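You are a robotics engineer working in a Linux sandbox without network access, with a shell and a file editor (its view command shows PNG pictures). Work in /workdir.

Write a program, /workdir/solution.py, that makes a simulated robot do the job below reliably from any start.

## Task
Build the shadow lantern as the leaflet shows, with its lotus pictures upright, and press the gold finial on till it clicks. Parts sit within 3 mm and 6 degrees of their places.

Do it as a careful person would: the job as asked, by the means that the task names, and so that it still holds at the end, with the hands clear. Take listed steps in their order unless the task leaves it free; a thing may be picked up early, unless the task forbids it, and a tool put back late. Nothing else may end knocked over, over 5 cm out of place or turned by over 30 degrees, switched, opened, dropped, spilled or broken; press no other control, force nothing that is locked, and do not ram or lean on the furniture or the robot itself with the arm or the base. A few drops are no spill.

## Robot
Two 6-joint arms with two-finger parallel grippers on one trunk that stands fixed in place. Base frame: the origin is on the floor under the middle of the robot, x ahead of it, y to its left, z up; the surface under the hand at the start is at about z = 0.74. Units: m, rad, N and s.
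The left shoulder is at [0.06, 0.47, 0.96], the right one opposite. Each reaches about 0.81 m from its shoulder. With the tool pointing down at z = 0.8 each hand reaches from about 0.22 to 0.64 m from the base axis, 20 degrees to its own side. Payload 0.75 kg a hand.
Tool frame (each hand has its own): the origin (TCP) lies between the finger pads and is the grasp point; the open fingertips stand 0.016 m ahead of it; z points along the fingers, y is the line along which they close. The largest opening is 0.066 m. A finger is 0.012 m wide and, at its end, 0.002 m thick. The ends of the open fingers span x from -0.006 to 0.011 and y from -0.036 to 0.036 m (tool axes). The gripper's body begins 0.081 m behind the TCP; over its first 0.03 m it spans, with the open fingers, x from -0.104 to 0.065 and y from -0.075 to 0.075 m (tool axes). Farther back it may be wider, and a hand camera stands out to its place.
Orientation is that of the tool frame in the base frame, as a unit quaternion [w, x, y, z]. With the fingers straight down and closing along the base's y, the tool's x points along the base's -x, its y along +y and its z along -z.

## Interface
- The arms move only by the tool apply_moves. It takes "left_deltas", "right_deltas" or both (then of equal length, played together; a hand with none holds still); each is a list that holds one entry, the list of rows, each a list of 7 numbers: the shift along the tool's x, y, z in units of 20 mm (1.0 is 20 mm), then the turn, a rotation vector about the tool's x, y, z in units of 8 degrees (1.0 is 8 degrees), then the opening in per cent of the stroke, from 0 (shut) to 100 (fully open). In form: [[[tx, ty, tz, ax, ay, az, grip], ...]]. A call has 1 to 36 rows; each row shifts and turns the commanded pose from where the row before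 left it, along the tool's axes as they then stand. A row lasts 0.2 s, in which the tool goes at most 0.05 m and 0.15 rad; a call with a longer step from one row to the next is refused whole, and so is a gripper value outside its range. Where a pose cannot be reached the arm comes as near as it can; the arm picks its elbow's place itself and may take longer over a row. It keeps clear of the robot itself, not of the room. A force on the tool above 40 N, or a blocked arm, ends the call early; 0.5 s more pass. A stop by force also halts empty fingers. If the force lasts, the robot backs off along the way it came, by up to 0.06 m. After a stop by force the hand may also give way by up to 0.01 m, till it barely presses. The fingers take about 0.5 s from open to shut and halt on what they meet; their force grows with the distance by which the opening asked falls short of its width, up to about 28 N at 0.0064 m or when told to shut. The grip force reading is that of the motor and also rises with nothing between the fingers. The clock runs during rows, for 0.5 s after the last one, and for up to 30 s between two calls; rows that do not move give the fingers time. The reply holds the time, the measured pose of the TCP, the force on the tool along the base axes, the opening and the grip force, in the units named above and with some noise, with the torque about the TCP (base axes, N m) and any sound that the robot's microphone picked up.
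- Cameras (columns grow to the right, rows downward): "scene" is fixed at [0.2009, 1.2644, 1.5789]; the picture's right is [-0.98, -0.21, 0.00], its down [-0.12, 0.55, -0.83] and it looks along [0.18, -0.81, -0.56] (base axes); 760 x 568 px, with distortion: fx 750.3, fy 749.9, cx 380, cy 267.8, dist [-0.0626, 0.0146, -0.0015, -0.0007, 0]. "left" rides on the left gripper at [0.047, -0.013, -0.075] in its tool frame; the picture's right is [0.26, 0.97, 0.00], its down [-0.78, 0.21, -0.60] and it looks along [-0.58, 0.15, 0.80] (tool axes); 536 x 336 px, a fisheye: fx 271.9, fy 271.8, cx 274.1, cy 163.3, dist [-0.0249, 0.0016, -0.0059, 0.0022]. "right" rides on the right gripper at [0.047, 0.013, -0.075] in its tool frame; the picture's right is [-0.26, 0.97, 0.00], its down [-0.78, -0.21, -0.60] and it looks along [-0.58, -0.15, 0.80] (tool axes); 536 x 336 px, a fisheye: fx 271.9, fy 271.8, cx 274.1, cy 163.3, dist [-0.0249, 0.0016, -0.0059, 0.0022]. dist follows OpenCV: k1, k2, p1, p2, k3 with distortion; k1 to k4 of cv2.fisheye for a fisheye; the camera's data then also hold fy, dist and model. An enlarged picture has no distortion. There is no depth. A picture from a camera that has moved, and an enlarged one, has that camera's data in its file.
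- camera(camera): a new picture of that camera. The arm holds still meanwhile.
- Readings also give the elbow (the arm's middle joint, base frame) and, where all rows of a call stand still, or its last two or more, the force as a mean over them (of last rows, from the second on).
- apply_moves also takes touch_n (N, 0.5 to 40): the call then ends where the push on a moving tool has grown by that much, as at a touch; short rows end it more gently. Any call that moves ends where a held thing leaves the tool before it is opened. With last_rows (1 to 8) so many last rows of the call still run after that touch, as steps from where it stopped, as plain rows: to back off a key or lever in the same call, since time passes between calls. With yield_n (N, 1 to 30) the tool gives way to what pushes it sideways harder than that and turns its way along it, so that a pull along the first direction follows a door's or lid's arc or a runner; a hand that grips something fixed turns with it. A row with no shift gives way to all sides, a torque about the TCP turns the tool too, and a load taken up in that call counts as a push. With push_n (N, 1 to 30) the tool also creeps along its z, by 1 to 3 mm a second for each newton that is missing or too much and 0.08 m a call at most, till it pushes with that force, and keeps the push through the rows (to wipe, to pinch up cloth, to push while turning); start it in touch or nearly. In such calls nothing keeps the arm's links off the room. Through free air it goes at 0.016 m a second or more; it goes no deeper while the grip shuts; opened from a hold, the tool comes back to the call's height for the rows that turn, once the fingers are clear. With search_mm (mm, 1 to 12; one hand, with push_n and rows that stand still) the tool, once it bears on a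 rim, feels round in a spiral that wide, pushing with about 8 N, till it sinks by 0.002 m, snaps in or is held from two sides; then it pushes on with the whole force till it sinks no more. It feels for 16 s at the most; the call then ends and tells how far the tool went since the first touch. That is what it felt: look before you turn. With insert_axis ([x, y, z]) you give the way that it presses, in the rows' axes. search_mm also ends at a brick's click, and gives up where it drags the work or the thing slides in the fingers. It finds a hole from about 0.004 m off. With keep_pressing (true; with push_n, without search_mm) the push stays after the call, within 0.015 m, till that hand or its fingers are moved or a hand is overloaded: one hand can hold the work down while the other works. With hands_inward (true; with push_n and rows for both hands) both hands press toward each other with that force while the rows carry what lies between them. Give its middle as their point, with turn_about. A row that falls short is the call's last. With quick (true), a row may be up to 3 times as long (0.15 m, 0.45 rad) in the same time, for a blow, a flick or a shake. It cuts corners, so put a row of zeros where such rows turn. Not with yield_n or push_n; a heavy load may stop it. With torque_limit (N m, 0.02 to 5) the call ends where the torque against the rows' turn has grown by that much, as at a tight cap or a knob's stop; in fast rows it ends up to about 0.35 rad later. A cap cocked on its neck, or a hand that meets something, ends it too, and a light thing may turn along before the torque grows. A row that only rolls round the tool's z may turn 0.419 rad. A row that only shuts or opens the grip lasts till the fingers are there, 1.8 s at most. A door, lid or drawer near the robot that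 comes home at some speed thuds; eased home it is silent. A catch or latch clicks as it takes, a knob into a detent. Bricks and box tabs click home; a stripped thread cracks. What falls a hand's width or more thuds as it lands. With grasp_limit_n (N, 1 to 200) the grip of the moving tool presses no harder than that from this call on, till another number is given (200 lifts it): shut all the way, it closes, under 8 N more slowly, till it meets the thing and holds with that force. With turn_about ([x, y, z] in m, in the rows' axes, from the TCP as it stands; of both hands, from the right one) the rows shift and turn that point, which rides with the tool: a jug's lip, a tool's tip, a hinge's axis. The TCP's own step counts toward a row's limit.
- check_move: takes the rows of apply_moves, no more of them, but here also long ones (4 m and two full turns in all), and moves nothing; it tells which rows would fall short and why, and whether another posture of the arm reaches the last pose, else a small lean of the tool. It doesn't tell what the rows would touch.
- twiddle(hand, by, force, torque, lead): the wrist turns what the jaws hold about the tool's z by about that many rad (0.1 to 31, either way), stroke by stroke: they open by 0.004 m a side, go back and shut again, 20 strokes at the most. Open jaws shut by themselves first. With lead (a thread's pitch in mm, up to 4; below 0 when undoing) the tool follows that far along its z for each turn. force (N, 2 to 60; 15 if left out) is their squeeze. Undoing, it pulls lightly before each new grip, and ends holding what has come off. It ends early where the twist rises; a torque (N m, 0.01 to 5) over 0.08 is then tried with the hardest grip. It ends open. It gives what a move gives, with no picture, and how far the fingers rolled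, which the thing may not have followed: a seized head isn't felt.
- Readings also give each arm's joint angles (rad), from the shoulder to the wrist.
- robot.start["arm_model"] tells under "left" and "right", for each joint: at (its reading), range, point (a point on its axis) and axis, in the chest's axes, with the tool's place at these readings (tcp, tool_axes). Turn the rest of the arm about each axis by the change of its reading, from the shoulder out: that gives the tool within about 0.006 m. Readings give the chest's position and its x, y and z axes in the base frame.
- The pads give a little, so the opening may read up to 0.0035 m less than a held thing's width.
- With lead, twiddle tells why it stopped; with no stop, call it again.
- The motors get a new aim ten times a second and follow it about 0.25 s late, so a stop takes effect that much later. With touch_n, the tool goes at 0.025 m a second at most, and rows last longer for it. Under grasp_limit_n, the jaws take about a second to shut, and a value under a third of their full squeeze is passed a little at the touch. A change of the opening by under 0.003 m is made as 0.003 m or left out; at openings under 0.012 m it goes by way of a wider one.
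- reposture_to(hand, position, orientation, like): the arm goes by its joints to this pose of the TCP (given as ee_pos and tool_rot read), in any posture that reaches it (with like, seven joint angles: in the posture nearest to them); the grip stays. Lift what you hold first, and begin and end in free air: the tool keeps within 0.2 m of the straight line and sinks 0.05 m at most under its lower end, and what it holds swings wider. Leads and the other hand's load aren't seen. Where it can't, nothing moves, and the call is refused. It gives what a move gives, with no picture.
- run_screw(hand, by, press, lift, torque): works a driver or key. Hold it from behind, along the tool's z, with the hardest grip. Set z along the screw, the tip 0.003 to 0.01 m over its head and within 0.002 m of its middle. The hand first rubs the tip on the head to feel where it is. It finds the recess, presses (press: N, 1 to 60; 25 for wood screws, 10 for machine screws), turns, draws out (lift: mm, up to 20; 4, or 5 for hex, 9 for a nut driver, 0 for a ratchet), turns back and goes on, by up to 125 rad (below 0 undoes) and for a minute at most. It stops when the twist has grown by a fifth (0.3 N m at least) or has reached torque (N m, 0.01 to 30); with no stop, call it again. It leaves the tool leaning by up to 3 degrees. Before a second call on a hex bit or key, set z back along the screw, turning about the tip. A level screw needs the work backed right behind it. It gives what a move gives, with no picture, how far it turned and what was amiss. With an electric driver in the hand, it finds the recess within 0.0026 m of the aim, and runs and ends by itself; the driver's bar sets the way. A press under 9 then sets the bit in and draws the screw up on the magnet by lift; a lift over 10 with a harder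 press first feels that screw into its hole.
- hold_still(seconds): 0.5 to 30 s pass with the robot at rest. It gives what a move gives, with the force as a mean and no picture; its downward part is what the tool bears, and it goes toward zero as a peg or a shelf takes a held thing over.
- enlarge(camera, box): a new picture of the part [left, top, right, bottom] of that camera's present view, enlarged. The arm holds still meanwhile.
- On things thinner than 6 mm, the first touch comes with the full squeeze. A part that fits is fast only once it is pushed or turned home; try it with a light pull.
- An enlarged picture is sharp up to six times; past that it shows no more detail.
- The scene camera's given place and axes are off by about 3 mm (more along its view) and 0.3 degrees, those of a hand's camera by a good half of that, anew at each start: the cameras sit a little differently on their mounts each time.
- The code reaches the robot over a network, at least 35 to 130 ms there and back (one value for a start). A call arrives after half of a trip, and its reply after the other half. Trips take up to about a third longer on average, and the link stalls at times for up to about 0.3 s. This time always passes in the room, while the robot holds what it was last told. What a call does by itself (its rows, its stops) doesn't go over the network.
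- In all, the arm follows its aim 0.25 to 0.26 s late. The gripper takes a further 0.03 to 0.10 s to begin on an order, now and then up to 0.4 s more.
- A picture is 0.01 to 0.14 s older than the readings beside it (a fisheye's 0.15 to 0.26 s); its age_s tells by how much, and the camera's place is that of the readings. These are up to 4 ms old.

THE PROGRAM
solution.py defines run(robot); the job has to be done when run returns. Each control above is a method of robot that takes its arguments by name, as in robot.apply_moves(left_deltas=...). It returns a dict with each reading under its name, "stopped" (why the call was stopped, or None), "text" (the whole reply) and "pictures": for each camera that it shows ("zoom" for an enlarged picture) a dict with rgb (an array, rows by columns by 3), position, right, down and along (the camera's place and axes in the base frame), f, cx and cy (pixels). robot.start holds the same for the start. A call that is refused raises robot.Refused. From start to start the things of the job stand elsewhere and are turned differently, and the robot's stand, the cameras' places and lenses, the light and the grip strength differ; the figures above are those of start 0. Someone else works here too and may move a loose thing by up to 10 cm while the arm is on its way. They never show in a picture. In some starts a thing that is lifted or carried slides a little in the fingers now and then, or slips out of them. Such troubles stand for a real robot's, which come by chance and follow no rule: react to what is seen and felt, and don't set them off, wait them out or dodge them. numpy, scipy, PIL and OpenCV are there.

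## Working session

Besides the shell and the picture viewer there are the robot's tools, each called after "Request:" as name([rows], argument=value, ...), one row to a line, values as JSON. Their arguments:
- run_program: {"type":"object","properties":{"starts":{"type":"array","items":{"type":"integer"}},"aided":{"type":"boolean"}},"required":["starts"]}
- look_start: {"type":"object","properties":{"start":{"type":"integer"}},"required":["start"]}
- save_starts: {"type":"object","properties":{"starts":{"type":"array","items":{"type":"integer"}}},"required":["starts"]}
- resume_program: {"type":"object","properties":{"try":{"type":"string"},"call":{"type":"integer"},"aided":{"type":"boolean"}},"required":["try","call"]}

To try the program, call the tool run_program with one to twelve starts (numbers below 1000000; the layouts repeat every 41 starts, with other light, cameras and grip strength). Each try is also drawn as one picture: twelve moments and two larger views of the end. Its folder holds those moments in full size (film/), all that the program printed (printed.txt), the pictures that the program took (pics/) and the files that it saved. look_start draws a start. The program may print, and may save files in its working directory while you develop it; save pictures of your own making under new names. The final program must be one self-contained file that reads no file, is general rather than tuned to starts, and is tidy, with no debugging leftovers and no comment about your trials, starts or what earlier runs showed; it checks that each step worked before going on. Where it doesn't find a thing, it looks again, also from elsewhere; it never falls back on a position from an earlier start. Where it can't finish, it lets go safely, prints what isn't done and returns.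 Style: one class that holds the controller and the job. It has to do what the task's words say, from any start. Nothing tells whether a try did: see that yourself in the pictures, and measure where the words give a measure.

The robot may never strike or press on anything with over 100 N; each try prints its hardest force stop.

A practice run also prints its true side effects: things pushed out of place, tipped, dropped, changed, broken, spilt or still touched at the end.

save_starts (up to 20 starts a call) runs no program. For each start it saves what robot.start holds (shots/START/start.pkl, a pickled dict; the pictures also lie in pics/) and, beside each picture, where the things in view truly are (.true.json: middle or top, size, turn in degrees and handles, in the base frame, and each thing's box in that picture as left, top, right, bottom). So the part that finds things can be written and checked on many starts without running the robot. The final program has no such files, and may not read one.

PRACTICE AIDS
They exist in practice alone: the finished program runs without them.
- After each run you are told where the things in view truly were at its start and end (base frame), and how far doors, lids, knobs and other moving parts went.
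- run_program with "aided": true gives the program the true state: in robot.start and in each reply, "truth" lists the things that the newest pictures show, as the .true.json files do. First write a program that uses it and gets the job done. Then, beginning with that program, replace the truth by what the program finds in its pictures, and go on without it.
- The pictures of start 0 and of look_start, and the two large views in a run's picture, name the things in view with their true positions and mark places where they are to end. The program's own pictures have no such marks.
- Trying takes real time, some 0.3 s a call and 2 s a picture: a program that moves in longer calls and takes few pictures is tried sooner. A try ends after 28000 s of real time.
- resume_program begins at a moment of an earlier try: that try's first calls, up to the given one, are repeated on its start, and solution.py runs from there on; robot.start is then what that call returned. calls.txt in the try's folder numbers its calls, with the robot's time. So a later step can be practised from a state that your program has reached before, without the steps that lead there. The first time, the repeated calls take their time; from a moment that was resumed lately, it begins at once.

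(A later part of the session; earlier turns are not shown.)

```bash
cd /workdir; cat dev/kin.py; cat dev/h.py
```

```text
import numpy as np
from scipy.spatial.transform import Rotation as Ro
def q2R(q): return Ro.from_quat([q[1],q[2],q[3],q[0]]).as_matrix()
def R2q(R):
    x,y,z,w=Ro.from_matrix(R).as_quat(); return [w,x,y,z]
def rexp(v):
    v=np.asarray(v,float); t=np.linalg.norm(v)
    if t<1e-12: return np.eye(3)
    x,y,z=v/t; K=np.array([[0,-z,y],[z,0,-x],[-y,x,0]])
    return np.eye(3)+np.sin(t)*K+(1-np.cos(t))*K@K
def rlog(R): return Ro.from_matrix(R).as_rotvec()
def pose(R=np.eye(3),p=(0,0,0)):
    T=np.eye(4); T[:3,:3]=R; T[:3,3]=p; return T
def inv(T): return pose(T[:3,:3].T,-T[:3,:3].T@T[:3,3])
def ortho(R):
    u,_,v=np.linalg.svd(R); return u@v
J6=[0,1,3,4,5,6]
class Kin:
    def __init__(s,start,side):
        m=start['arm_model'][side]; c=np.array([0,0,.96])
        s.q0=np.array(m['at'])[J6]; s.pt=np.array(m['point'])[J6]+c
        a=np.array(m['axis'])[J6]; s.ax=a/np.linalg.norm(a,axis=1)[:,None]
        s.lim=np.array(m['range'])[J6]
        s.T0=pose(ortho(np.array(m['tool_axes']).T),np.array(m['tcp'])+c)
    def fk(s,q,full=False):
        T=np.eye(4); P=[];A=[]
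        for i in range(6):
            P.append(T[:3,:3]@s.pt[i]+T[:3,3]); A.append(T[:3,:3]@s.ax[i])
            R=rexp(s.ax[i]*(q[i]-s.q0[i])); T=T@pose(R,s.pt[i]-R@s.pt[i])
        T=T@s.T0
        if not full: return T
        P=np.array(P);A=np.array(A)
        return T,np.vstack([np.cross(A,T[:3,3]-P).T,A.T]),P,A
    def ik(s,T,q):
        q=np.array(q,float)
        for it in range(60):
            F,J,_,_=s.fk(q,True)
            e=np.r_[T[:3,3]-F[:3,3],rlog(T[:3,:3]@F[:3,:3].T)]
            if np.abs(e).max()<1e-7: break
            d=np.linalg.solve(J.T@J+1e-6*np.eye(6),J.T@e)
            q+=d*min(1,.3/np.abs(d).max())
        return q,np.abs(e).max()
def row(A,B,g):
    D=inv(A)@B
    return list(D[:3,3]/.02)+list(np.degrees(rlog(D[:3,:3]))/8)+[g]
def reading(r,side): return pose(q2R(r[side+'_tool_rot']),r[side+'_ee_pos'])
def joints(r,side): return np.array(r[side+'_joint angles'])[J6]
DOWN=np.diag([-1.,1,-1])
def Rz(a): return rexp([0,0,a])
def path(A,B,g,v=.03,w=.12):
    dr=rlog(A[:3,:3].T@B[:3,:3]); n=max(1,int(np.ceil(max(np.linalg.norm(B[:3,3]-A[:3,3])/v,np.linalg.norm(dr)/w))))
    Ts=[pose(A[:3,:3]@rexp(dr*k/n),A[:3,3]+(B[:3,3]-A[:3,3])*k/n) for k in range(n+1)]
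    return [row(a,b,g) for a,b in zip(Ts,Ts[1:])]
def tool(az,pitch,flip=False,lean=0):
    R=Rz(az)@rexp([0,-pitch,0])@rexp([lean,0,0])@DOWN
    return R@Rz(np.pi) if flip else R
def campose(p): return pose(ortho(np.column_stack([p['right'],p['down'],p['along']])),p['position'])
def topix(p,x,y):
    r=np.hypot(x,y); d=p['dist']
    if p['model']=='fisheye':
        t=np.arctan(r); k=t*(1+d[0]*t**2+d[1]*t**4+d[2]*t**6+d[3]*t**8)/max(r,1e-9); u,v=x*k,y*k
    else:
        k=1+d[0]*r*r+d[1]*r**4; u=x*k+2*d[2]*x*y+d[3]*(r*r+2*x*x); v=y*k+d[2]*(r*r+2*y*y)+2*d[3]*x*y
    return p['f']*u+p['cx'],p['fy']*v+p['cy']
from vis import *
import pickle, time
from scipy.optimize import least_squares
np.set_printoptions(precision=2,suppress=True,linewidth=200)
LOG=open('log.txt','a',buffering=1)
def log(*a): print(*a,file=LOG)
def base_shape():
    s=Shape().solid(box(.156,.156,0,.007),DARK).solid(box(.148,.148,.007,.027),RED)
    for a in(-1,1):
        s.rim(ring(.01575,.027,32,a*.027,0),[0,0,1],RED)
        for b in(-1,1): s.rim(ring(.0084*2**.5,.027,4,a*.055,b*.055,np.pi/4),[0,0,1],RED)
    return s
tw=lambda d: pose(rexp(d[3:]),d[:3])
err=lambda A,B: np.r_[A[:3,3]-B[:3,3],rlog(A[:3,:3]@B[:3,:3].T)]
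def at(R,*p): return pose(R,p[0] if len(p)==1 else p)
def up(T,dz): return pose(T[:3,:3],T[:3,3]+[0,0,dz])
def back(T,d): return T@pose(p=[0,0,-d])
class H:
    def __init__(s,robot,state=None):
        s.robot=robot; s.pics=[]
        if state:
            s.__dict__.update(pickle.load(open(state,'rb'))); return
        st=s.st=robot.start; s.sides=('left','right'); s.r=st; s.truth=st.get('truth')
        s.K={a:Kin(st,a) for a in s.sides}; s.cmd={a:reading(st,a) for a in s.sides}; s.g={a:100 for a in s.sides}
        s.m0={a:inv(s.cmd[a])@campose(st['pictures'][a]) for a in s.sides}
        for a,sg in zip(s.sides,(-1,1)):
            s.m0[a][:3,3]=[.047,sg*.013,-.075]
        s.mount=dict(s.m0); s.off={a:np.zeros(6) for a in s.sides}; s.scene=campose(st['pictures']['scene'])
        b=s.thing('lantern base'); s.base=Node(pose(Rz(np.radians(b['yaw'])),np.r_[b['centre'][:2],.74]),None,base_shape())
    def save(s,name='state.pkl'): pickle.dump({k:v for k,v in s.__dict__.items() if k not in('robot','pics')},open(name,'wb'))
    def things(s,name): return [t for t in s.truth if t['name']==name]
    def thing(s,name): return s.things(name)[0]
    def q(s,a): return s.K[a].ik(reading(s.r,a),joints(s.r,a))[0]
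    def true(s,a): return s.K[a].fk(s.q(a)+s.off[a])
    def play(s,a,Ts,g=None,still=0,**k):
        if g is not None: s.g[a]=g
        Ts=[s.cmd[a]]+Ts; rows=[row(x,y,s.g[a]) for x,y in zip(Ts,Ts[1:])]+[[0]*6+[s.g[a]]]*still
        for i in range(0,len(rows),36):
            s.r=s.robot.apply_moves(**{a+'_deltas':[rows[i:i+36]]},**k)
            if s.r['stopped']: log('stopped',s.r['stopped']); break
        s.cmd[a]=Ts[-1]; return s.r
    def motor(s,a,T,seed=None):
        q,e=s.K[a].ik(T,s.q(a)+s.off[a] if seed is None else seed)
        if e>1e-4: log('unreachable',a,T[:3,3],e)
        return q-s.off[a]
    def go(s,a,T,seed=None):
        q1=s.motor(a,T,seed); q0,_=s.K[a].ik(s.cmd[a],s.q(a)); n=4
        while True:
            Ts=[s.K[a].fk(q0+(q1-q0)*k/n) for k in range(n+1)]; R=np.array([row(x,y,0) for x,y in zip(Ts,Ts[1:])])
            if np.linalg.norm(R[:,:3],axis=1).max()<2 and np.linalg.norm(R[:,3:6],axis=1).max()<1: break
            n+=2
        return s.play(a,Ts[1:],still=3)
    def shift(s,a,d,v=.01,**k):
        d=np.r_[d,np.zeros(6-len(d))]; n=max(1,int(np.ceil(max(np.linalg.norm(d[:3])/v,np.linalg.norm(d[3:])/.1))))
        return s.play(a,[twist(s.cmd[a],d*i/n) for i in range(1,n+1)],**k)
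    def servo(s,a,T,tol=.001,n=6,gain=1):
        for i in range(n):
            e=err(T,s.true(a))
            if np.abs(e[:3]).max()<tol and np.abs(e[3:]).max()<.012: break
            s.shift(a,e*gain)
        log('servo',i,err(T,s.true(a))*1e3)
    def grip(s,a,g,**k):
        r=s.play(a,[],g,still=5,**k); log('grip',a,g,r[a+'_width'],r[a+'_grip_force']); return r
    def zoom(s,cam,P,half,name=None):
        T=s.scene if cam=='scene' else s.true(cam)@s.mount[cam]
        c=xf(inv(T),np.asarray(P,float)); x,y=c[:2]/c[2]; h=half/c[2]; p=s.st['pictures'][cam]; Hh,W=p['rgb'].shape[:2]
        if cam=='scene': h*=4/3
        else:
            yc=np.clip(y,-.66,.66); h+=abs(y-yc); y=yc
        l=topix(p,x-h,y)[0]; r=topix(p,x+h,y)[0]; v=np.clip(topix(p,x,y)[1],5,Hh-5)
        z=s.robot.enlarge(camera=cam,box=[int(max(l,0)),int(v-5),int(min(r,W)),int(v+5)]); tr=z.get('truth'); z=z['pictures']['zoom']
        if cam!='scene':
            q,_=s.K[cam].ik(campose(z)@inv(s.m0[cam]),s.q(cam)); hand=s.K[cam].fk(q+s.off[cam]); T=hand@s.mount[cam]; z['q']=q
        z['T']=T; z['cam']=cam; z['name']=name; z['truth']=tr; z['hands']={a:s.true(a) for a in s.sides}; z['width']={a:s.r[a+'_width'] for a in s.sides}
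        s.pics.append(z)
        if name: cv2.imwrite(name+'.png',z['rgb'][...,::-1])
        return z
    def home(s,a): s.go(a,pose(tool(0,0),[.3,.5 if a=='left' else -.5,1.05]),s.K[a].q0)
    def lookpose(s,a,P,dist,az,pitch,flip=False,lean=0,tan=-.45):
        R=tool(az,pitch,flip,lean); d=(R@s.mount[a][:3,:3])@np.array([0,tan,1]); d/=np.linalg.norm(d)
        return pose(R,P-d*dist-R@s.mount[a][:3,3])
    def calibrate(s):
        B=s.base.T[:3,3]+[0,0,.03]; rng=np.random.default_rng(0); D=[]
        for a in s.sides: s.home(a)
        for a,sg in(('left',1),('right',-1)):
            k=0
            while k<7:
                T=s.lookpose(a,B,rng.uniform(.24,.34),-sg*rng.uniform(-.3,1.7),rng.uniform(-.35,1.),k>=5,rng.uniform(-.3,.3))
                q1,e=s.K[a].ik(T,s.K[a].q0); lim=s.K[a].lim
                if e>1e-5 or T[2,3]<.95 or T[0,3]>B[0] or T[0,3]<.22 or np.any(q1<lim[:,0]+.1) or np.any(q1>lim[:,1]-.1) or q1[4]<.4 or abs(q1[3])>1. or q1[2]<.6: continue
                s.go(a,T,q1); k+=1; z=s.zoom(a,B,.15); cam=Node(z['T']); v=View(z,cam)
                sh,sc=shift_search(v,[s.base],[s.base],64); cam.T=cam.T@pose(rexp(np.array([sh[1],-sh[0],0])/v.f*.75))
                M,C=fit([(v,s.base)],{cam:[.01]*3+[.05]*3},[s.base],(20,12,6,3,3)); log(a,good(M[0][2]))
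                if good(M[0][2])>.6: D.append((a,z['q'],inv(s.base.T)@cam.T))
            s.home(a)
        B0=s.base.T
        def res(x):
            Bw=twist(B0,np.r_[x[24:26],0,0,0,x[26]]); out=[x[24:26]/.0005,x[26:]/.005]
            for a,q,C in D:
                y=x[:12] if a=='left' else x[12:24]
                out.append(err(s.K[a].fk(q+y[:6])@twist(s.m0[a],y[6:]),Bw@C)/np.repeat([.0003,.001],3))
            for y in(x[:12],x[12:24]): out+=[y[:6]/.05,y[6:9]/.002,y[9:]/.003]
            return np.concatenate(out)
        o=least_squares(res,np.zeros(27),loss='soft_l1'); x=o.x; s.base.T=twist(B0,np.r_[x[24:26],0,0,0,x[26]])
        for a,y in(('left',x[:12]),('right',x[12:24])):
            s.off[a]=y[:6]; s.mount[a]=twist(s.m0[a],y[6:]); log(a,y*1e3)
        log('rms',o.fun[3:3+6*len(D)].reshape(-1,6).std(0),x[24:]*1e3)
        z=s.zoom('scene',B,.12); cam=Node(s.scene); v=View(z,cam); sh,sc=shift_search(v,[s.base],[s.base],48); cam.T=cam.T@pose(rexp(np.array([sh[1],-sh[0],0])/v.f))
        M,C=fit([(v,s.base)],{cam:[.003]*3+[.005]*3},[s.base],(12,6,3,3)); log('scene',good(M[0][2]),err(cam.T,s.scene)*1e3); s.scene=cam.T
def views(h,a,P,dist,n,half,name,rng,zmin=.93,xmax=.55,extra=()):
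    sg=1 if a=='left' else -1; k=0; P=np.array(P,float); dirs=[]
    for tr in range(3000):
        az0=np.arctan2(P[1]-sg*.47,P[0]-.06)
        T=h.lookpose(a,P,dist*rng.uniform(.9,1.2),az0+rng.uniform(-1.5,1.5),rng.uniform(-.3,1.1),rng.random()<.3,rng.uniform(-.3,.3),tan=-.35)
        d=P-(T@h.mount[a])[:3,3]; d/=np.linalg.norm(d)
        if T[2,3]<zmin or T[0,3]>xmax or T[0,3]<.2 or any(d@e>.9+tr/30000 for e in dirs): continue
        q1,e=h.K[a].ik(T,h.K[a].q0); lim=h.K[a].lim
        if e>1e-5 or np.any(q1<lim[:,0]+.1) or np.any(q1>lim[:,1]-.1) or q1[4]<.35 or abs(q1[3])>1.2 or q1[2]<.5 or q1[2]>2.6: continue
        h.go(a,T,q1); dirs.append(d); h.zoom(a,P,half,f'{name}{k}')
        for j,(Q,hf) in enumerate(extra): h.zoom(a,Q,hf,f'{name}{k}_{j}')
        k+=1
        if k==n: break
DB=np.array([6,14,9,4,4,9])*1e-3
def settle(s,a,T,d=(0,0,-1),point=(0,0,0),tol=.0008,n=5,reach=.015):
    K=s.K[a]; q1=s.motor(a,T); _,J,_,_=K.fk(q1,True); d=np.array(d,float); dn=np.linalg.solve(J,np.r_[d,0,0,0]); point=np.array(point,float)
    sg=np.where(np.abs(dn)>.05,np.sign(dn),1); A=dn*reach+sg*DB*2.; lag=sg*DB*.5-[0,0,.001,0,0,0]
    if np.abs(s.q(a)-q1).max()>.12: s.go(a,K.fk(q1+s.off[a]+lag-A))
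    for it in range(n):
        s.play(a,[K.fk(q1+lag-A*f) for f in [.5,1,1,.75,.5,.25,0]],still=1)
        e=xf(s.true(a),point)-xf(T,point); lat=e-d*(e@d); log('  settle',e*1e3)
        if np.linalg.norm(lat)<tol and abs(e@d)<.002: break
        if it<n-1: lag+=(q1-s.q(a))/(1+.6*it)
    s.lag=lag; s.at=T
def advance(s,a,d,v=.005,**k):
    d=np.array(d,float); n=int(np.ceil(np.linalg.norm(d)/v)); Ts=[pose(s.at[:3,:3],s.at[:3,3]+d*i/n) for i in range(1,n+1)]
    r=s.play(a,[s.K[a].fk(s.motor(a,T)+s.lag) for T in Ts],**k); s.at=Ts[-1]; log('  advance',err(s.true(a),s.at)*1e3,r[a+'_contact_force']); return r
def take(s,a,G,op,app=.04,lim=200,name=None):
    s.g[a]=op; s.go(a,up(back(G,app+.02),.1),s.K[a].q0); settle(s,a,back(G,app),G[:3,2],tol=.0012); advance(s,a,G[:3,2]*app,.01)
    if name: s.play(a,[],still=2); s.zoom(a,G[:3,3],.05,name)
    s.grip(a,0,grasp_limit_n=lim)
```

```bash
cd /workdir; cat dev/vis.py; cat dev/dims.py; cat tmp/e.py
```

```text
import numpy as np, cv2
from scipy.spatial import ConvexHull
from kin import *
RED,WOOD,WHITE,GOLD,DARK,BLUE,ANY=range(7)
def box(sx,sy,z0,z1,x=0,y=0):
    return np.array([[x+a*sx/2,y+b*sy/2,z] for a in(-1,1) for b in(-1,1) for z in(z0,z1)])
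def ring(r,z,n=32,x=0,y=0,a0=0):
    a=np.arange(n)*2*np.pi/n+a0
    return np.c_[x+r*np.cos(a),y+r*np.sin(a),np.full(n,z)]
def lathe(prof,n=32,x=0,y=0): return np.vstack([ring(r,z,n,x,y) for r,z in prof])
class Shape:
    def __init__(s): s.rows=[]; s.solids=[]; s.tags=[]
    def solid(s,pts,mat,tag='',crease=True,edges=True):
        h=ConvexHull(pts); eq=h.equations
        s.solids.append((np.unique(eq.round(6),axis=0),pts.mean(0),np.linalg.norm(pts-pts.mean(0),axis=1).max()))
        for i,(tri,nb) in enumerate(zip(h.simplices,h.neighbors)):
            for k in range(3):
                j=nb[k]; c=eq[i,:3]@eq[j,:3]
                if edges and j>i and c<1-1e-6:
                    s.rows.append(np.r_[pts[tri[k-1]],pts[tri[k-2]],eq[i,:3],eq[j,:3],eq[i,:3]+eq[j,:3],mat,1 if crease and c<.8 else 0]); s.tags.append(tag)
        return s
    def rim(s,pts,n,mat,tag=''):
        for a,b in zip(pts,np.roll(pts,1,0)):
            s.rows.append(np.r_[a,b,n,n,pts.mean(0)-(a+b)/2,mat,2]); s.tags.append(tag)
        return s
class Node:
    def __init__(s,T,parent=None,shape=None): s.T=T; s.parent=parent; s.shape=shape
    def world(s): return s.T if s.parent is None else s.parent.world()@s.T
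    def under(s,n): return s is n or (s.parent is not None and s.parent.under(n))
class View:
    def __init__(s,pic,node):
        s.node=node; s.rgb=pic['rgb']; s.f=pic['f']; s.c=np.array([pic['cx'],pic['cy']])
        s.img=cv2.GaussianBlur(s.rgb.astype(np.float32)/255,(0,0),.7); s.size=np.array(s.rgb.shape[1::-1])
    def cam(s,P):
        T=s.node.world(); return (P-T[:3,3])@T[:3,:3]
    def project(s,P):
        c=s.cam(P); return s.f*c[...,:2]/np.maximum(c[...,2:],1e-3)+s.c
    def at(s,uv,img=None):
        uv=uv.astype(np.float32)
        return cv2.remap(s.img if img is None else img,uv[...,0],uv[...,1],cv2.INTER_LINEAR,borderMode=cv2.BORDER_REPLICATE)
def xf(T,P): return P@T[:3,:3].T+T[:3,3]
def hidden(eye,P,bodies):
    out=np.zeros(len(P),bool)
    for b in bodies:
        Ti=inv(b.world()); e=xf(Ti,eye); D=xf(Ti,P)-e; L2=(D*D).sum(1)
        for eq,c,r in b.shape.solids:
            t=np.clip(D@(c-e)/L2,0,1); k=np.nonzero(~out&(((e+D*t[:,None]-c)**2).sum(1)<r*r))[0]
            if not len(k): continue
            den=D[k]@eq[:,:3].T; num=-(eq[:,:3]@e+eq[:,3]+1e-4)
            t=num/np.where(np.abs(den)<1e-12,1e-12,den)
            out[k]=np.maximum(np.where(den<0,t,0).max(1),0)<np.minimum(np.where(den>=0,t,1).min(1),1)
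    return out
def samples(view,body,others,step=6):
    E=np.array(body.shape.rows); T=body.world(); eye=view.node.world()[:3,3]; e=xf(inv(T),eye)
    d=e-E[:,:3]; d/=np.linalg.norm(d,axis=1)[:,None]
    c1=(E[:,6:9]*d).sum(1); c2=(E[:,9:12]*d).sum(1)
    sil=(c1>0)!=(c2>0); idx=np.nonzero(sil|((E[:,16]>0)&(c1>.1)&(c2>.1)))[0]; E=E[idx]; sil=sil[idx]
    L=np.minimum(np.linalg.norm(view.project(xf(T,E[:,:3]))-view.project(xf(T,E[:,3:6])),axis=1),1500)
    cum=np.r_[0,np.cumsum(L)]; s=np.arange(step/2,cum[-1],step); i=np.searchsorted(cum,s)-1
    t=((s-cum[i])/L[i])[:,None]; E=E[i]
    P=E[:,:3]*(1-t)+E[:,3:6]*t; W=xf(T,P); uv=view.project(W)
    D=E[:,3:6]-E[:,:3]; m=np.cross(P-e,D); m*=np.sign((m*E[:,12:15]).sum(1))[:,None]
    n=(m@T[:3,:3].T@view.node.world()[:3,:3])[:,:2]; n/=np.linalg.norm(n,axis=1)[:,None]+1e-12
    ok=(view.cam(W)[:,2]>.02)&np.all((uv>4)&(uv<view.size-5),1)
    ok[ok]=~hidden(eye,W[ok],others)
    return dict(P=P[ok],uv=uv[ok],n=n[ok],mat=E[ok,15].astype(int),kind=np.where(sil[i],0,E[:,16])[ok].astype(int),edge=idx[i][ok])
def smooth(x,a,b): return np.clip((x-a)/(b-a),0,1)
def classes(c):
    hsv=cv2.cvtColor(c,cv2.COLOR_RGB2HSV); h=(hsv[...,0]+90)%360-90; s=hsv[...,1]; v=hsv[...,2]; lit=smooth(v,.06,.14)
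    red=smooth(h,-45,-30)*smooth(h,24,14)*smooth(s,.18,.3)*lit
    warm=smooth(h,16,26)*smooth(h,80,65)*lit
    return np.stack([red,warm*smooth(s,.12,.22),smooth(s,.3,.18)*smooth(v,.25,.4),warm*smooth(s,.35,.55),smooth(v,.4,.25)*smooth(s*v,.12,.07),smooth(h,175,190)*smooth(h,240,225)*smooth(s,.15,.28)*lit,np.ones_like(v)],-1)
def match(view,S,R):
    s=np.arange(-R-3,R+4.); n=S['n']; t=n[:,::-1]*[1,-1]
    g=S['uv'][:,None]+n[:,None]*s[None,:,None]
    prof=sum(view.at(g+t[:,None]*k) for k in(-1.5,0,1.5))/3
    grad=np.linalg.norm(prof[:,4:-2]-prof[:,2:-4],axis=2)
    rel=grad/(.15+prof[:,3:-3].max(2))
    cl=np.take_along_axis(classes(prof),S['mat'][:,None,None],2)[...,0]
    inner=cl[:,1:-5]
    score=np.minimum(rel/.15,1)*(.1+.9*inner)*np.exp(-.5*(s[3:-3]/(.7*R))**2)
    darker=prof[:,5:-1].sum(2)<prof[:,1:-5].sum(2)
    score[(S['kind']==2)[:,None]&~darker]=0
    peak=np.zeros_like(score,bool); peak[:,1:-1]=(grad[:,1:-1]>=grad[:,:-2])&(grad[:,1:-1]>grad[:,2:])
    score*=peak; k=np.clip(score.argmax(1),1,score.shape[1]-2); i=np.arange(len(k))
    a,b,c=grad[i,k-1],grad[i,k],grad[i,k+1]
    off=s[3:-3][k]+np.clip(.5*(a-c)/np.minimum(a-2*b+c,-1e-6),-.5,.5)
    w=np.minimum(rel[i,k]/.15,1)*(.1+.9*inner[i,k])*(score[i,k]>0)
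    return off,np.where(w>.2,w,0)
def twist(T,d): return pose(rexp(d[3:])@T[:3,:3],T[:3,3]+d[:3])
def fit(pairs,free,others,ranges=(12,6,3,3),step=6):
    """pairs: (view, body); free: {node: six sigmas in the parent's axes}"""
    nodes=list(free); T0=[n.T.copy() for n in nodes]; info=np.concatenate([1/np.asarray(free[n],float)**2 for n in nodes])
    for R in ranges:
        M=[]
        for v,b in pairs:
            S=samples(v,b,others,step)
            if len(S['P'])<2: continue
            off,w=match(v,S,R); M.append((v,b,S,S['uv']+S['n']*off[:,None],w))
        for it in range(5):
            H=np.diag(info); g=-info*np.concatenate([np.r_[n.T[:3,3]-T[:3,3],rlog(n.T[:3,:3]@T[:3,:3].T)] for n,T in zip(nodes,T0)])
            for v,b,S,tgt,w in M:
                W=xf(b.world(),S['P']); c=v.cam(W); n=S['n']; r=((tgt-v.project(W))*n).sum(1); S['r']=r; S['w']=w
                G=(v.f/c[:,2:]*np.c_[n,-(n*c[:,:2]).sum(1)/c[:,2]])@v.node.world()[:3,:3].T
                J=np.zeros((len(r),len(info)))
                for k,nd in enumerate(nodes):
                    sg=int(b.under(nd))-int(v.node.under(nd))
                    if sg:
                        A=np.eye(3) if nd.parent is None else nd.parent.world()[:3,:3]
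                        J[:,6*k:6*k+6]=sg*np.c_[G@A,np.cross(W-nd.world()[:3,3],G)@A]
                sc=max(.6,R/3*.7**it); ww=w/(1+(r/sc)**2)**2/sc**2*.3
                H=H+J.T@(J*ww[:,None]); g=g+J.T@(ww*r)
            d=np.linalg.solve(H,g)
            for k,nd in enumerate(nodes): nd.T=twist(nd.T,d[6*k:6*k+6])
    return M,np.linalg.inv(H)
def good(S): return ((np.abs(S['r'])<1)&(S['w']>0)).mean()
def shift_search(view,bodies,others,R):
    Ss=[samples(view,b,others,8) for b in bodies]; S={k:np.concatenate([s[k] for s in Ss]) for k in Ss[0]}
    k=(S['kind']!=1)&(S['mat']!=ANY)
    if k.sum()<5: return np.zeros(2),0
    sub=max(1,R//16); cl=classes(cv2.GaussianBlur(view.img,(0,0),.6*sub))
    sh=np.stack(np.meshgrid(*[np.arange(-R,R+1,sub)]*2),-1).reshape(-1,2); tot=np.zeros(len(sh))
    for m in np.unique(S['mat'][k]):
        j=k&(S['mat']==m); im=np.ascontiguousarray(cl[...,m]); uv=S['uv'][j][:,None]+sh[None]; n=S['n'][j][:,None]*(1.5+1.5*sub)
        tot+=(view.at(uv-n,im)-view.at(uv+n,im)).sum(0)
    return sh[tot.argmax()],tot.max()/k.sum()
def draw(view,M,scale=1):
    im=cv2.resize(view.rgb[...,::-1],None,fx=scale,fy=scale,interpolation=cv2.INTER_CUBIC)
    for v,b,S,tgt,w in M:
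        if v is not view: continue
        for p,r,ww in zip(v.project(xf(b.world(),S['P'])),S['r'],w):
            cv2.circle(im,tuple(np.round(((p+.5)*scale-.5)*8).astype(int)),8,(0,255,0) if ww>0 and abs(r)<1 else (255,0,255),-1,cv2.LINE_AA,3)
    return im
from vis import *
from scipy.spatial import cKDTree
def dimstep(mk,p,body_list,Ms,frees,fixed=()):
    """one Gauss-Newton step on shape parameters; Ms[i], frees[i] = matches and free nodes of each fit"""
    E0=np.array(mk(p).rows); mid=lambda E:(E[:,:3]+E[:,3:6])/2+E[:,12:15]*1e-4; dE=[]
    for k in range(len(p)):
        q=p.copy(); q[k]+=2e-5; E1=np.array(mk(q).rows); j=cKDTree(mid(E1)).query(mid(E0))[1]; E1=E1[j]
        sw=np.linalg.norm(E1[:,:3]-E0[:,:3],axis=1)>np.linalg.norm(E1[:,3:6]-E0[:,:3],axis=1)
        E1[sw,:6]=E1[sw][:,[3,4,5,0,1,2]]; D=(E1[:,:6]-E0[:,:6])/2e-5; D[np.abs(D).max(1)>10]=0; dE.append(D)
    H=np.eye(len(p))*1e4; g=np.zeros(len(p))
    for k in fixed: H[k,k]=1e20
    for M,free in zip(Ms,frees):
        nodes=list(free); n6=6*len(nodes); HH=np.zeros((n6+len(p),)*2); gg=np.zeros(len(HH))
        HH[:n6,:n6]=np.diag(np.concatenate([1/np.asarray(free[n],float)**2 for n in nodes]))
        for v,b,S,tgt,w in M:
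            W=xf(b.world(),S['P']); c=v.cam(W); n=S['n']; r=((tgt-v.project(W))*n).sum(1)
            G=(v.f/c[:,2:]*np.c_[n,-(n*c[:,:2]).sum(1)/c[:,2]])@v.node.world()[:3,:3].T
            J=np.zeros((len(r),len(HH)))
            for k,nd in enumerate(nodes):
                sg=int(b.under(nd))-int(v.node.under(nd))
                if sg:
                    A=np.eye(3) if nd.parent is None else nd.parent.world()[:3,:3]
                    J[:,6*k:6*k+6]=sg*np.c_[G@A,np.cross(W-nd.world()[:3,3],G)@A]
            if b in body_list:
                e=S['edge']; t=(np.linalg.norm(S['P']-E0[e,:3],axis=1)/np.linalg.norm(E0[e,3:6]-E0[e,:3],axis=1))[:,None]
                for k in range(len(p)): J[:,n6+k]=((G@b.world()[:3,:3])*(dE[k][e,:3]*(1-t)+dE[k][e,3:]*t)).sum(1)
            ww=w/(1+(r/1.5)**2)**2; HH+=J.T@(J*ww[:,None]); gg+=J.T@(ww*r)
        A=np.linalg.solve(HH[:n6,:n6],HH[:n6,n6:]); H+=HH[n6:,n6:]-HH[n6:,:n6]@A; g+=gg[n6:]-A.T@gg[:n6]
    return p+np.linalg.solve(H,g),np.sqrt(np.diag(np.linalg.inv(H)))
import sys; sys.path.insert(0,'dev')
from dims import *
import pickle
np.set_printoptions(precision=2,suppress=True,linewidth=250)
PICS=pickle.load(open('runs/011_start25/pics.pkl','rb'))
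def P(yaw,x,y,z): return pose(Rz(np.radians(yaw)),[x,y,z])
def dofit(name,mk,p,Ts,prefix,fixed=(),sig=[.003]*3+[.03]*3,show=2,others=(),pics=None,R0=20,tol=[.0006]*3+[.002]*3):
    p=np.array(p,float)*1e-3; sh=mk(p); B=[Node(T,None,sh) for T in Ts]
    V=[View(z,Node(z['T'].copy())) for z in (pics or PICS) if z['name'].startswith(prefix)]
    pairs=[(v,b) for v in V for b in B]; T0=[v.node.T for v in V]
    fit(pairs,{b:sig for b in B},B+list(others),(R0,12,8))
    for it in range(8):
        for v,T in zip(V,T0): v.node.T=T
        free={b:sig for b in B}|{v.node:tol for v in V}
        M,C=fit(pairs,free,B+list(others),(12,8,5) if it<4 else (12,6,3))
        p,sd=dimstep(mk,p,B,[M],[free],fixed); sh=mk(p)
        for b in B: b.shape=sh
    print(name,p*1e3,'\n sd',sd*1e3,'good %.2f'%np.mean([good(m[2]) for m in M]))
    for b in B: print('  ',b.T[:3,3]*1e3,np.degrees(Ro.from_matrix(b.T[:3,:3]).as_euler('ZYX')))
    return [cv2.resize(draw(v,M),(536,536)) for v in V],B
def post(p):
    w,a,zt,c,core,zc,r,zp,rt,top=p; s=Shape()
    for i in(-1,1):
        for j in(-1,1):
            x,y=i*(w-a)/2,j*(w-a)/2; s.solid(np.r_[box(a,a,0,zt-c,x,y),box(a-2*c,a-2*c,0,zt,x,y)],RED)
    return s.solid(box(core,core,0,zc),ANY,crease=False).solid(lathe([(r,zc),(r,zp),(rt,top)],24),WOOD,crease=False)
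def rack(p):
    return Shape().solid(box(p[0],p[1],0,p[2]),WOOD).solid(box(p[3],p[4],p[2],p[5],0,p[6]),WOOD)
def roof(p):
    w,t,hr,hp,b0,b1,z1,kr,kz,c,pr,pz,pt,top=p; s=Shape().solid(box(w,w,0,t),RED).solid(np.r_[box(b0,b0,t,t),box(b1,b1,z1,z1)],RED)
    s.solid(lathe([(kr,z1),(kr,kz-c),(kr-c,kz)]),RED).solid(lathe([(pr,kz),(pr,pz),(pt,top)],24),WOOD,crease=False)
    for i in(-1,1):
        for j in(-1,1): s.rim(ring(hr,t,24,i*hp,j*hp),[0,0,1],RED)
    return s
def panel(p):
    w,t,h,fs,ft,fb=p; s=Shape()
    for i in(-1,1): s.solid(box(fs,t,0,h,i*(w-fs)/2),WOOD)
    s.solid(box(w-2*fs,t,h-ft,h),WOOD).solid(box(w-2*fs,t,0,fb),WOOD).solid(box(w-2*fs,.0006,fb,h-ft),ANY,edges=False)
    return s
def tea(p):
    r,h,c,fr,fz,top=p; return Shape().solid(lathe([(r-c,0),(r,c),(r,h-c),(r-c,h)]),WHITE).solid(lathe([(fr*.6,h),(fr,fz),(.0008,top)],16),ANY,crease=False)
def drum(p): return Shape().solid(lathe([(p[0],0),(p[0],p[1])],24),ANY)
def fin(p):
    return Shape().solid(lathe([(p[0],0),(p[0],p[1])]),GOLD,crease=False).solid(lathe([(p[0],p[1]),(p[2],p[3]),(p[4],p[5]),(p[6],p[7]),(p[8],p[9])]),GOLD,crease=False)
if __name__=='__main__':
  out=[]
  rk=Node(P(-94,.34,.437,.74),None,rack(np.array([.26,.3,.01,.23,.03,.026,.105])))
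  ims,B=dofit('post',post,[16,5,143,1,7,142,3,149,1,155],[P(-94,x,y,.75) for x,y in((.439,.339),(.443,.399),(.447,.459),(.452,.519))],'posts',sig=[.002,.002,1e-5,.01,.01,.03],others=[rk]); out+=[ims[1],ims[3]]
  ims,_=dofit('board',rack,[260,300,10,230,30,26,105],[P(-94,.34,.437,.74)],('board','posts','roof'),sig=[.003,.003,1e-5,1e-4,1e-4,.02],others=B); out+=[ims[0]]
  ims,_=dofit('roof',roof,[148,7,4,55,94,22,30,10,45,1,3,50,2,53],[P(28,.282,.516,.75)],'roof',sig=[.003,.003,1e-5,.003,.003,.03]); out+=ims[2:4]
  ims,_=dofit('panel',panel,[101,4,118,8,8,8],[P(-97,x,y,.75) for x,y in((.385,-.082),(.369,-.213),(.454,-.09),(.439,-.221))],'pan',sig=[.003,.003,1e-5,.04,.04,.03]); out+=ims[1:2]
  ims,_=dofit('tea',tea,[15,34,1,4,38,47],[P(0,.333,-.023,.75)],'tea',sig=[.003,.003,1e-5,.001,.001,.001]); out+=ims[1:2]
  ims,_=dofit('fin',fin,[8,10,10.5,14,11,20,8,28,2.5,34],[P(164,.528,.503,.751)@pose(rexp([0,-np.pi/2,0]))@pose(p=[0,0,-.017])],'fin',R0=30); out+=ims[:1]
  cv2.imwrite('tmp/m.png',np.vstack([np.hstack(out[:4]),np.hstack(out[4:8])]))
```

View /workdir/start0/pics/000_scene.png

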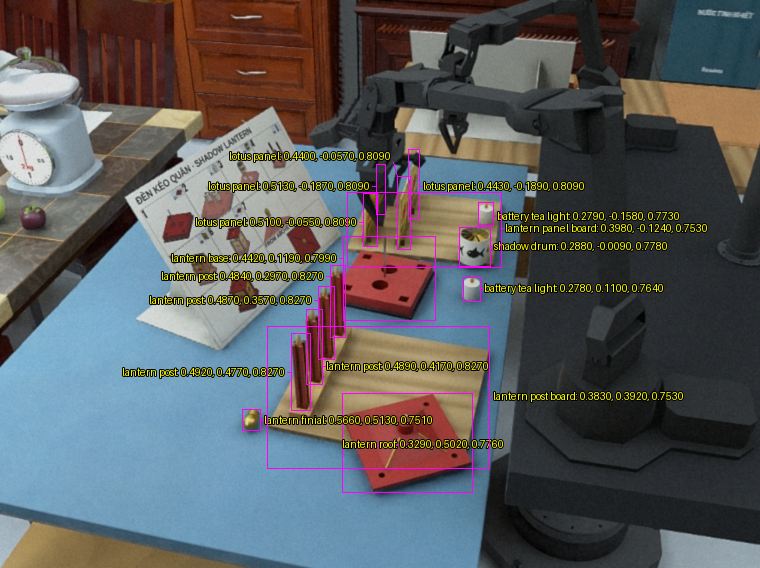

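```bash
cd /workdir; cat solution.py; python3 - <<'E'
import pickle,numpy as np
T=pickle.load(open('tmp/truths.pkl','rb'))
print(type(T), len(T))
k=list(T)[0] if isinstance(T,dict) else 0
for t in T[k]: print({a:b for a,b in t.items() if a not in('box',)})
E
ls shots/0 shots/0/pics; cat start0/pics/000_left.json
```

```text
import sys; sys.path.insert(0,'/workdir/dev')
from h import *
rad=np.radians
def run(robot):
    s=H(robot,'/workdir/runs/010_start25/state.pkl'); L='left'; R='right'
    # tea light into socket
    az=rad(50); G=pose(tool(az,rad(25)),[.43,-.007,.776]); take(s,R,G,70,.05,200,'tea_at'); advance(s,R,[0,0,.2],.02); s.zoom(R,s.true(R)[:3,3],.04,'tea_held')
    P=xf(s.base.T,np.array([.027,0,.027+.036])); T=pose(tool(az,rad(25)),P)
    s.go(R,up(T,.15)); s.go(R,up(T,.04)); settle(s,R,up(T,.005)); s.play(R,[],still=2); s.zoom(R,P-[0,0,.03],.05,'tea_over')
    for i in range(5): advance(s,R,[0,0,-.006])
    s.grip(R,70); advance(s,R,-T[:3,2]*.05+[0,0,.01],.02); s.zoom(R,P-[0,0,.03],.05,'tea_in'); advance(s,R,[0,0,.15],.03); s.home(R)
    # drum
    G=pose(tool(.47,rad(40)),[.642,-.177,.78]); take(s,R,G,100,.05,6); advance(s,R,[0,0,.12],.02)
    P=np.array([.36,-.03,1.1]); s.go(R,pose(tool(1.2,rad(60)),P)); s.go(R,pose(tool(1.2,rad(110)),P))
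    s.go(L,s.lookpose(L,P,.22,-1.5,1.85,tan=0),s.K[L].q0); s.zoom(L,P,.045,'drum0')
    s.go(L,s.lookpose(L,P,.22,-1.9,2.2,tan=0)); s.zoom(L,P,.045,'drum1'); s.home(L)
    s.go(R,pose(tool(1.2,rad(60)),P)); s.go(R,up(G,.12)); settle(s,R,up(G,.01),n=2); advance(s,R,[0,0,-.01]); s.grip(R,100); advance(s,R,-G[:3,2]*.06+[0,0,.01],.02); advance(s,R,[0,0,.15],.03); s.home(R)
    # panel
    G=pose(tool(rad(83),rad(30)),[.385,-.082,.863]); take(s,R,G,40,.04,200); advance(s,R,[0,0,.12],.01)
    P=np.array([.33,-.03,1.1]); s.go(R,pose(tool(rad(20),rad(30)),P)); Q=P-[0,0,.11]
    s.go(L,s.lookpose(L,Q,.2,-1.2,1.2,tan=-.3),s.K[L].q0); s.zoom(L,Q,.06,'pan0'); s.zoom(L,Q+[.047,.017,0],.012,'pan1'); s.home(L)
    s.go(R,pose(tool(rad(83),rad(30)),[.3,-.3,1.1]))
    # finial
    G=pose(tool(rad(-16),0),[.528,.503,.759]); take(s,L,G,60,.04,200,'fin_at'); advance(s,L,[0,0,.2],.02); s.zoom(L,s.true(L)[:3,3],.03,'fin_held')
    P=np.array([.33,.15,1.05]); s.go(L,pose(tool(-1.57,rad(60)),P)); s.go(R,s.lookpose(R,P,.22,1.4,1.3,tan=-.3)); s.zoom(R,P,.025,'fin0')
    s.go(L,pose(tool(0,rad(0)),P)); s.zoom(R,P,.025,'fin1')
    s.save(); pickle.dump(s.pics,open('pics.pkl','wb'))
<class 'dict'> 29
{'name': 'lantern base', 'centre': [0.442, 0.119, 0.799], 'size': [0.156, 0.156, 0.118], 'yaw': -97.0, 'tilt': 0, 'foot_top_z': [0.74, 0.858]}
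{'name': 'lantern post', 'centre': [0.492, 0.477, 0.827], 'size': [0.016, 0.016, 0.155], 'yaw': -92.0, 'tilt': 0, 'foot_top_z': [0.75, 0.905]}
{'name': 'lantern post', 'centre': [0.489, 0.417, 0.827], 'size': [0.016, 0.016, 0.155], 'yaw': -92.0, 'tilt': 0, 'foot_top_z': [0.75, 0.905]}
{'name': 'lantern post', 'centre': [0.487, 0.357, 0.827], 'size': [0.016, 0.016, 0.155], 'yaw': -92.0, 'tilt': 0, 'foot_top_z': [0.75, 0.905]}
{'name': 'lantern post', 'centre': [0.484, 0.297, 0.827], 'size': [0.016, 0.016, 0.155], 'yaw': -92.0, 'tilt': 0, 'foot_top_z': [0.75, 0.905]}
{'name': 'lantern roof', 'centre': [0.329, 0.502, 0.776], 'size': [0.148, 0.148, 0.053], 'yaw': -149.0, 'tilt': 0, 'foot_top_z': [0.75, 0.803]}
{'name': 'lotus panel', 'centre': [0.44, -0.057, 0.809], 'size': [0.101, 0.004, 0.118], 'yaw': -89.0, 'tilt': 2, 'foot_top_z': [0.75, 0.868]}
{'name': 'lotus panel', 'centre': [0.443, -0.189, 0.809], 'size': [0.101, 0.004, 0.118], 'yaw': -89.0, 'tilt': 2, 'foot_top_z': [0.75, 0.868]}
{'name': 'lotus panel', 'centre': [0.51, -0.055, 0.809], 'size': [0.101, 0.004, 0.118], 'yaw': -89.0, 'tilt': 2, 'foot_top_z': [0.75, 0.868]}
{'name': 'lotus panel', 'centre': [0.513, -0.187, 0.809], 'size': [0.101, 0.004, 0.118], 'yaw': -89.0, 'tilt': 2, 'foot_top_z': [0.75, 0.868]}
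{'name': 'battery tea light', 'centre': [0.278, 0.11, 0.764], 'size': [0.03, 0.03, 0.047], 'yaw': 93.0, 'tilt': 0, 'foot_top_z': [0.74, 0.787]}
{'name': 'battery tea light', 'centre': [0.279, -0.158, 0.773], 'size': [0.03, 0.03, 0.047], 'yaw': -43.0, 'tilt': 0, 'foot_top_z': [0.75, 0.797]}
{'name': 'shadow drum', 'centre': [0.288, -0.009, 0.778], 'size': [0.058, 0.058, 0.056], 'yaw': 61.0, 'tilt': 0, 'foot_top_z': [0.75, 0.806]}
{'name': 'lantern finial', 'centre': [0.566, 0.513, 0.751], 'size': [0.022, 0.022, 0.034], 'yaw': 2.0, 'tilt': 90, 'foot_top_z': [0.738, 0.764]}
{'name': 'lantern panel board', 'centre': [0.398, -0.124, 0.753], 'size': [0.26, 0.3, 0.026], 'yaw': -89.0, 'tilt': 0, 'foot_top_z': [0.74, 0.766]}
{'name': 'lantern post board', 'centre': [0.383, 0.392, 0.753], 'size': [0.26, 0.3, 0.026], 'yaw': -92.0, 'tilt': 0, 'foot_top_z': [0.74, 0.766]}
shots/0:
pics
start.pkl

shots/0/pics:
000_left.json
000_left.png
000_left.true.json
000_right.json
000_right.png
000_right.true.json
000_scene.json
000_scene.png
000_scene.true.json
{"position": [0.3737, 0.23, 1.0659], "right": [-0.2537, 0.9672, 0.0154], "down": [0.7876, 0.1973, 0.5839], "along": [0.5616, 0.1603, -0.8117], "f": 271.9, "cx": 274.1, "cy": 163.3, "fy": 271.8, "dist": [-0.0249, 0.0016, -0.0059, 0.0022], "model": "fisheye", "age_s": 0.227}
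```

```bash
cd /workdir; python3 - <<'E'
import pickle,numpy as np
T=pickle.load(open('tmp/truths.pkl','rb'))
for k in sorted(T):
    d={}
    for t in T[k]: d.setdefault(t['name'].split()[-1] if 'board' not in t['name'] else t['name'].split()[1]+'B',[]).append(t)
    f=lambda t,a=True:'%3d,%4d,%3d'%tuple(np.round(np.array(t['centre'])*1000))+(' y%4d'%t['yaw'] if a else '')+(' t%d'%t['tilt'] if t['tilt'] else '')
    print(k,'B',f(d['base'][0]),'|PB',f(d['postB'][0]),'|NB',f(d['panelB'][0]),'|R',f(d['roof'][0]),'|D',f(d['drum'][0],0),'|T',*[f(t,t['tilt']>30) for t in d['light']],'|F',f(d['finial'][0]) if 'finial' in d else None, [x for x in d if x not in('base','postB','panelB','roof','drum','light','finial','post','panel')])
E
```

```text
0 B 442, 119,799 y -97 |PB 383, 392,753 y -92 |NB 398,-124,753 y -89 |R 329, 502,776 y-149 |D 288,  -9,778 |T 278, 110,764 279,-158,773 |F 566, 513,751 y   2 t90 []
1 B 388,  -9,799 y -95 |PB 342, 244,753 y -93 |NB 327,-300,753 y -91 |R 276, 365,776 y  30 |D 217,-223,778 |T 559,-340,764 335,-172,773 |F 222,  -3,751 y-122 t90 []
2 B 447,  51,799 y -93 |PB 383, 364,753 y -97 |NB 386,-183,753 y -89 |R 357, 494,776 y -96 |D 669,-227,768 |T 360,-231,773 317,  -7,764 |F 345, 241,761 y -50 t90 []
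3 B 397,  12,799 y -63 |PB 342, 286,753 y -92 |NB 349,-271,753 y -91 |R 296, 409,776 y -92 |D 523,-325,773 t12 |T 284,-397,773 227,  -4,764 |F 403, 220,761 y  45 t90 []
4 B 465,  15,799 y -97 |PB 384, 277,753 y -92 |NB 393,-315,753 y -85 |R 321, 276,776 y-109 |D 281, -52,768 |T 283,-476,764 353,-334,773 |F 444, 216,761 y-126 t90 []Traceback (most recent call last):
  File "<stdin>", line 7, in <module>
KeyError: 'panelB'
```

```bash
cd /workdir; python3 - <<'E'
import pickle,numpy as np
T=pickle.load(open('tmp/truths.pkl','rb'))
for k in sorted(T):
    d={}
    for t in T[k]: d.setdefault(t['name'].split()[-1] if 'board' not in t['name'] else t['name'].split()[1]+'B',[]).append(t)
    def f(n,a=True):
        return ' '.join('%3d,%4d,%3d'%tuple(np.round(np.array(t['centre'])*1000))+(' y%d'%t['yaw'] if a or t['tilt']>30 else '')+(' t%d'%t['tilt'] if t['tilt'] else '') for t in d.get(n,[]))
    print(k,'B',f('base'),'|PB',f('postB'),'|NB',f('panelB'),'|R',f('roof'),'|D',f('drum',0),'|T',f('light',0),'|F',f('finial'), [x for x in d if x not in('base','postB','panelB','roof','drum','light','finial','post','panel')] or '')
E
```

```text
0 B 442, 119,799 y-97 |PB 383, 392,753 y-92 |NB 398,-124,753 y-89 |R 329, 502,776 y-149 |D 288,  -9,778 |T 278, 110,764 279,-158,773 |F 566, 513,751 y2 t90 
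1 B 388,  -9,799 y-95 |PB 342, 244,753 y-93 |NB 327,-300,753 y-91 |R 276, 365,776 y30 |D 217,-223,778 |T 559,-340,764 335,-172,773 |F 222,  -3,751 y-122 t90 
2 B 447,  51,799 y-93 |PB 383, 364,753 y-97 |NB 386,-183,753 y-89 |R 357, 494,776 y-96 |D 669,-227,768 |T 360,-231,773 317,  -7,764 |F 345, 241,761 y-50 t90 
3 B 397,  12,799 y-63 |PB 342, 286,753 y-92 |NB 349,-271,753 y-91 |R 296, 409,776 y-92 |D 523,-325,773 t12 |T 284,-397,773 227,  -4,764 |F 403, 220,761 y45 t90 
4 B 465,  15,799 y-97 |PB 384, 277,753 y-92 |NB 393,-315,753 y-85 |R 321, 276,776 y-109 |D 281, -52,768 |T 283,-476,764 353,-334,773 |F 444, 216,761 y-126 t90 
5 B 385, 119,799 y-73 |PB 321, 411,753 y-90 |NB  |R 286, 474,776 y-61 |D 335,-331,768 |T 208,  58,764 251,-257,773 |F 228, 222,751 y95 t90 ['leaflet']
6 B 397, 174,799 y-91 |PB 386, 457,753 y-97 |NB 400, -90,753 y-90 |R 363, 565,776 y-92 |D 254,  33,774 t15 |T 338,-252,764 503,-250,764 |F 559, 485,751 y84 t90 
7 B 462,   0,799 y-86 |PB  |NB  |R 388, 346,776 y-131 |D 627,-311,773 t11 |T 380,-115,755 y180 t90 397,-450,764 |F 454, 109,751 y167 t90 ['leaflet']
8 B 452,   6,799 y-102 |PB 369, 338,753 y-91 |NB 400,-240,753 y-90 |R 324, 483,775 y-40 t5 |D 288, -99,776 t19 |T 595,-307,764 354,-402,764 |F 361, 132,751 y-110 t90 
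9 B 511, 105,799 y-90 |PB 439, 367,753 y-93 |NB 450,-190,753 y-90 |R 393, 513,775 y-176 t6 |D 318,  95,768 |T 522, -32,764 510,-368,764 |F 438, 275,761 y67 t90 
10 B 461, 169,799 y-91 |PB 385, 459,753 y-88 |NB 400, -90,753 y-90 |R 359, 506,776 y-62 |D 272, -93,778 |T 378,-251,764 401,  76,762 y-7 t68 |F 266, 287,751 y-127 t90 
11 B 437,  -1,799 y-93 |PB 388, 301,753 y-89 |NB 394,-253,753 y-94 |R 369, 426,776 y-16 |D 372,-156,778 |T 332,-416,755 y-7 t90 244, -66,755 y14 t90 |F 253, 131,751 y-20 t90 
12 B 388, 127,799 y-84 |PB 350, 388,753 y-91 |NB 344,-114,753 y-91 |R 269, 486,776 y94 |D 229, -52,778 |T 232,  50,755 y-1 t90 538,-149,755 y87 t90 |F 336, 313,761 y-108 t90 
13 B 493,  73,799 y-99 |PB 423, 350,753 y-87 |NB 447,-176,753 y-86 |R 416, 444,776 y-83 |D 308,  50,768 |T 321, -24,755 y-175 t90 316,-335,764 |F 305, 231,761 y136 t90 
14 B 408,  57,799 y-88 |PB 335, 306,753 y-93 |NB 344,-233,753 y-96 |R 294, 446,776 y-41 t5 |D 220,-141,778 |T 221,  26,764 223,-370,764 |F 202, -55,751 y-149 t90 
15 B 500,  85,799 y-72 |PB 444, 350,753 y-96 |NB 434,-207,753 y-87 |R 441, 435,776 y7 |D 380,-169,778 |T 627,-201,755 y-90 t90 346,-385,755 y9 t90 |F 320, 131,751 y-109 t90 
16 B 551,  57,799 y-76 |PB  |NB 479,-212,753 y-88 |R 462, 425,776 y108 |D 403, -85,778 |T 330, -45,755 y8 t90 416,  20,764 |F 378, 207,761 y-149 t90 
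17 B 447, -43,799 y-67 |PB 394, 220,753 y-87 |NB 403,-322,753 y-93 |R 333, 369,775 y68 t5 |D 281,-177,775 t16 |T 414,-388,773 592,-410,755 y-91 t90 |F 243, -16,751 y152 t90 
18 B 453, 118,799 y-74 |PB 443, 408,753 y-89 |NB 427,-160,753 y-86 |R 401, 392,776 y170 |D 352,-240,778 |T 320,  23,764 628,-113,764 |F 495, 556,751 y149 t90 
19 B 361,  24,799 y-96 |PB 353, 320,753 y-93 |NB 353,-222,753 y-88 |R 300, 468,775 y10 t6 |D 343,-132,778 |T 259,-409,764 522,-305,764 |F 356, 175,753 y-82 t113 
20 B 349,  33,799 y-85 |PB 332, 279,753 y-91 |NB 339,-260,753 y-89 |R 266, 428,775 y176 t6 |D 228,-315,778 |T 428,-108,764 330,-179,773 |F 224,  94,751 y108 t90 
21 B 400,  75,799 y-98 |PB 394, 347,753 y-89 |NB 381,-178,753 y-89 |R 350, 440,776 y-41 |D 526,-399,768 |T 258,-109,773 265,  26,764 |F 531, 178,751 y-165 t90 
22 B 410, 146,799 y-77 |PB 327, 400,753 y-93 |NB  |R 309, 505,776 y33 |D 283,-339,768 |T 216,  86,764 201, -36,773 |F 324, 328,761 y92 t90 ['leaflet']
23 B 415, 111,799 y-71 |PB 386, 365,753 y-91 |NB 384,-167,753 y-87 |R 357, 466,776 y-116 |D 378,-275,778 |T 341, -80,773 265,-343,755 y-1 t90 |F 438, 272,761 y-18 t90 
24 B 479,  61,799 y-88 |PB 445, 329,753 y-87 |NB 453,-279,753 y-91 |R 377, 445,776 y33 |D 326,-322,778 |T 314,-243,773 404,-387,773 |F 369,  87,751 y-40 t90 
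25 B 372, 121,799 y-99 |PB  |NB 334,-143,753 y-97 |R 282, 516,776 y28 |D 642,-177,768 |T 430,  -7,764 333, -23,773 |F 528, 503,751 y74 t90 ['leaflet']
26 B 480, 180,799 y-90 |PB 440, 425,753 y-99 |NB 434, -84,753 y-90 |R 412, 586,775 y116 t5 |D 337, 167,768 |T 391,-251,755 y-176 t90 298,-162,773 |F 293, 319,761 y-85 t90 
28 B 475,  42,799 y-82 |PB 437, 295,753 y-97 |NB  |R 428, 429,776 y145 t6 |D 436,-309,778 |T 487,-394,764 335,-332,773 |F 320, -73,751 y96 t90 ['leaflet']
29 B 424, -16,799 y-89 |PB 386, 221,753 y-85 |NB 400,-290,753 y-90 |R 378, 361,775 y-85 t7 |D 258,-467,768 |T 256,-133,764 297,-218,773 |F 344, 222,761 y36 t90 
```

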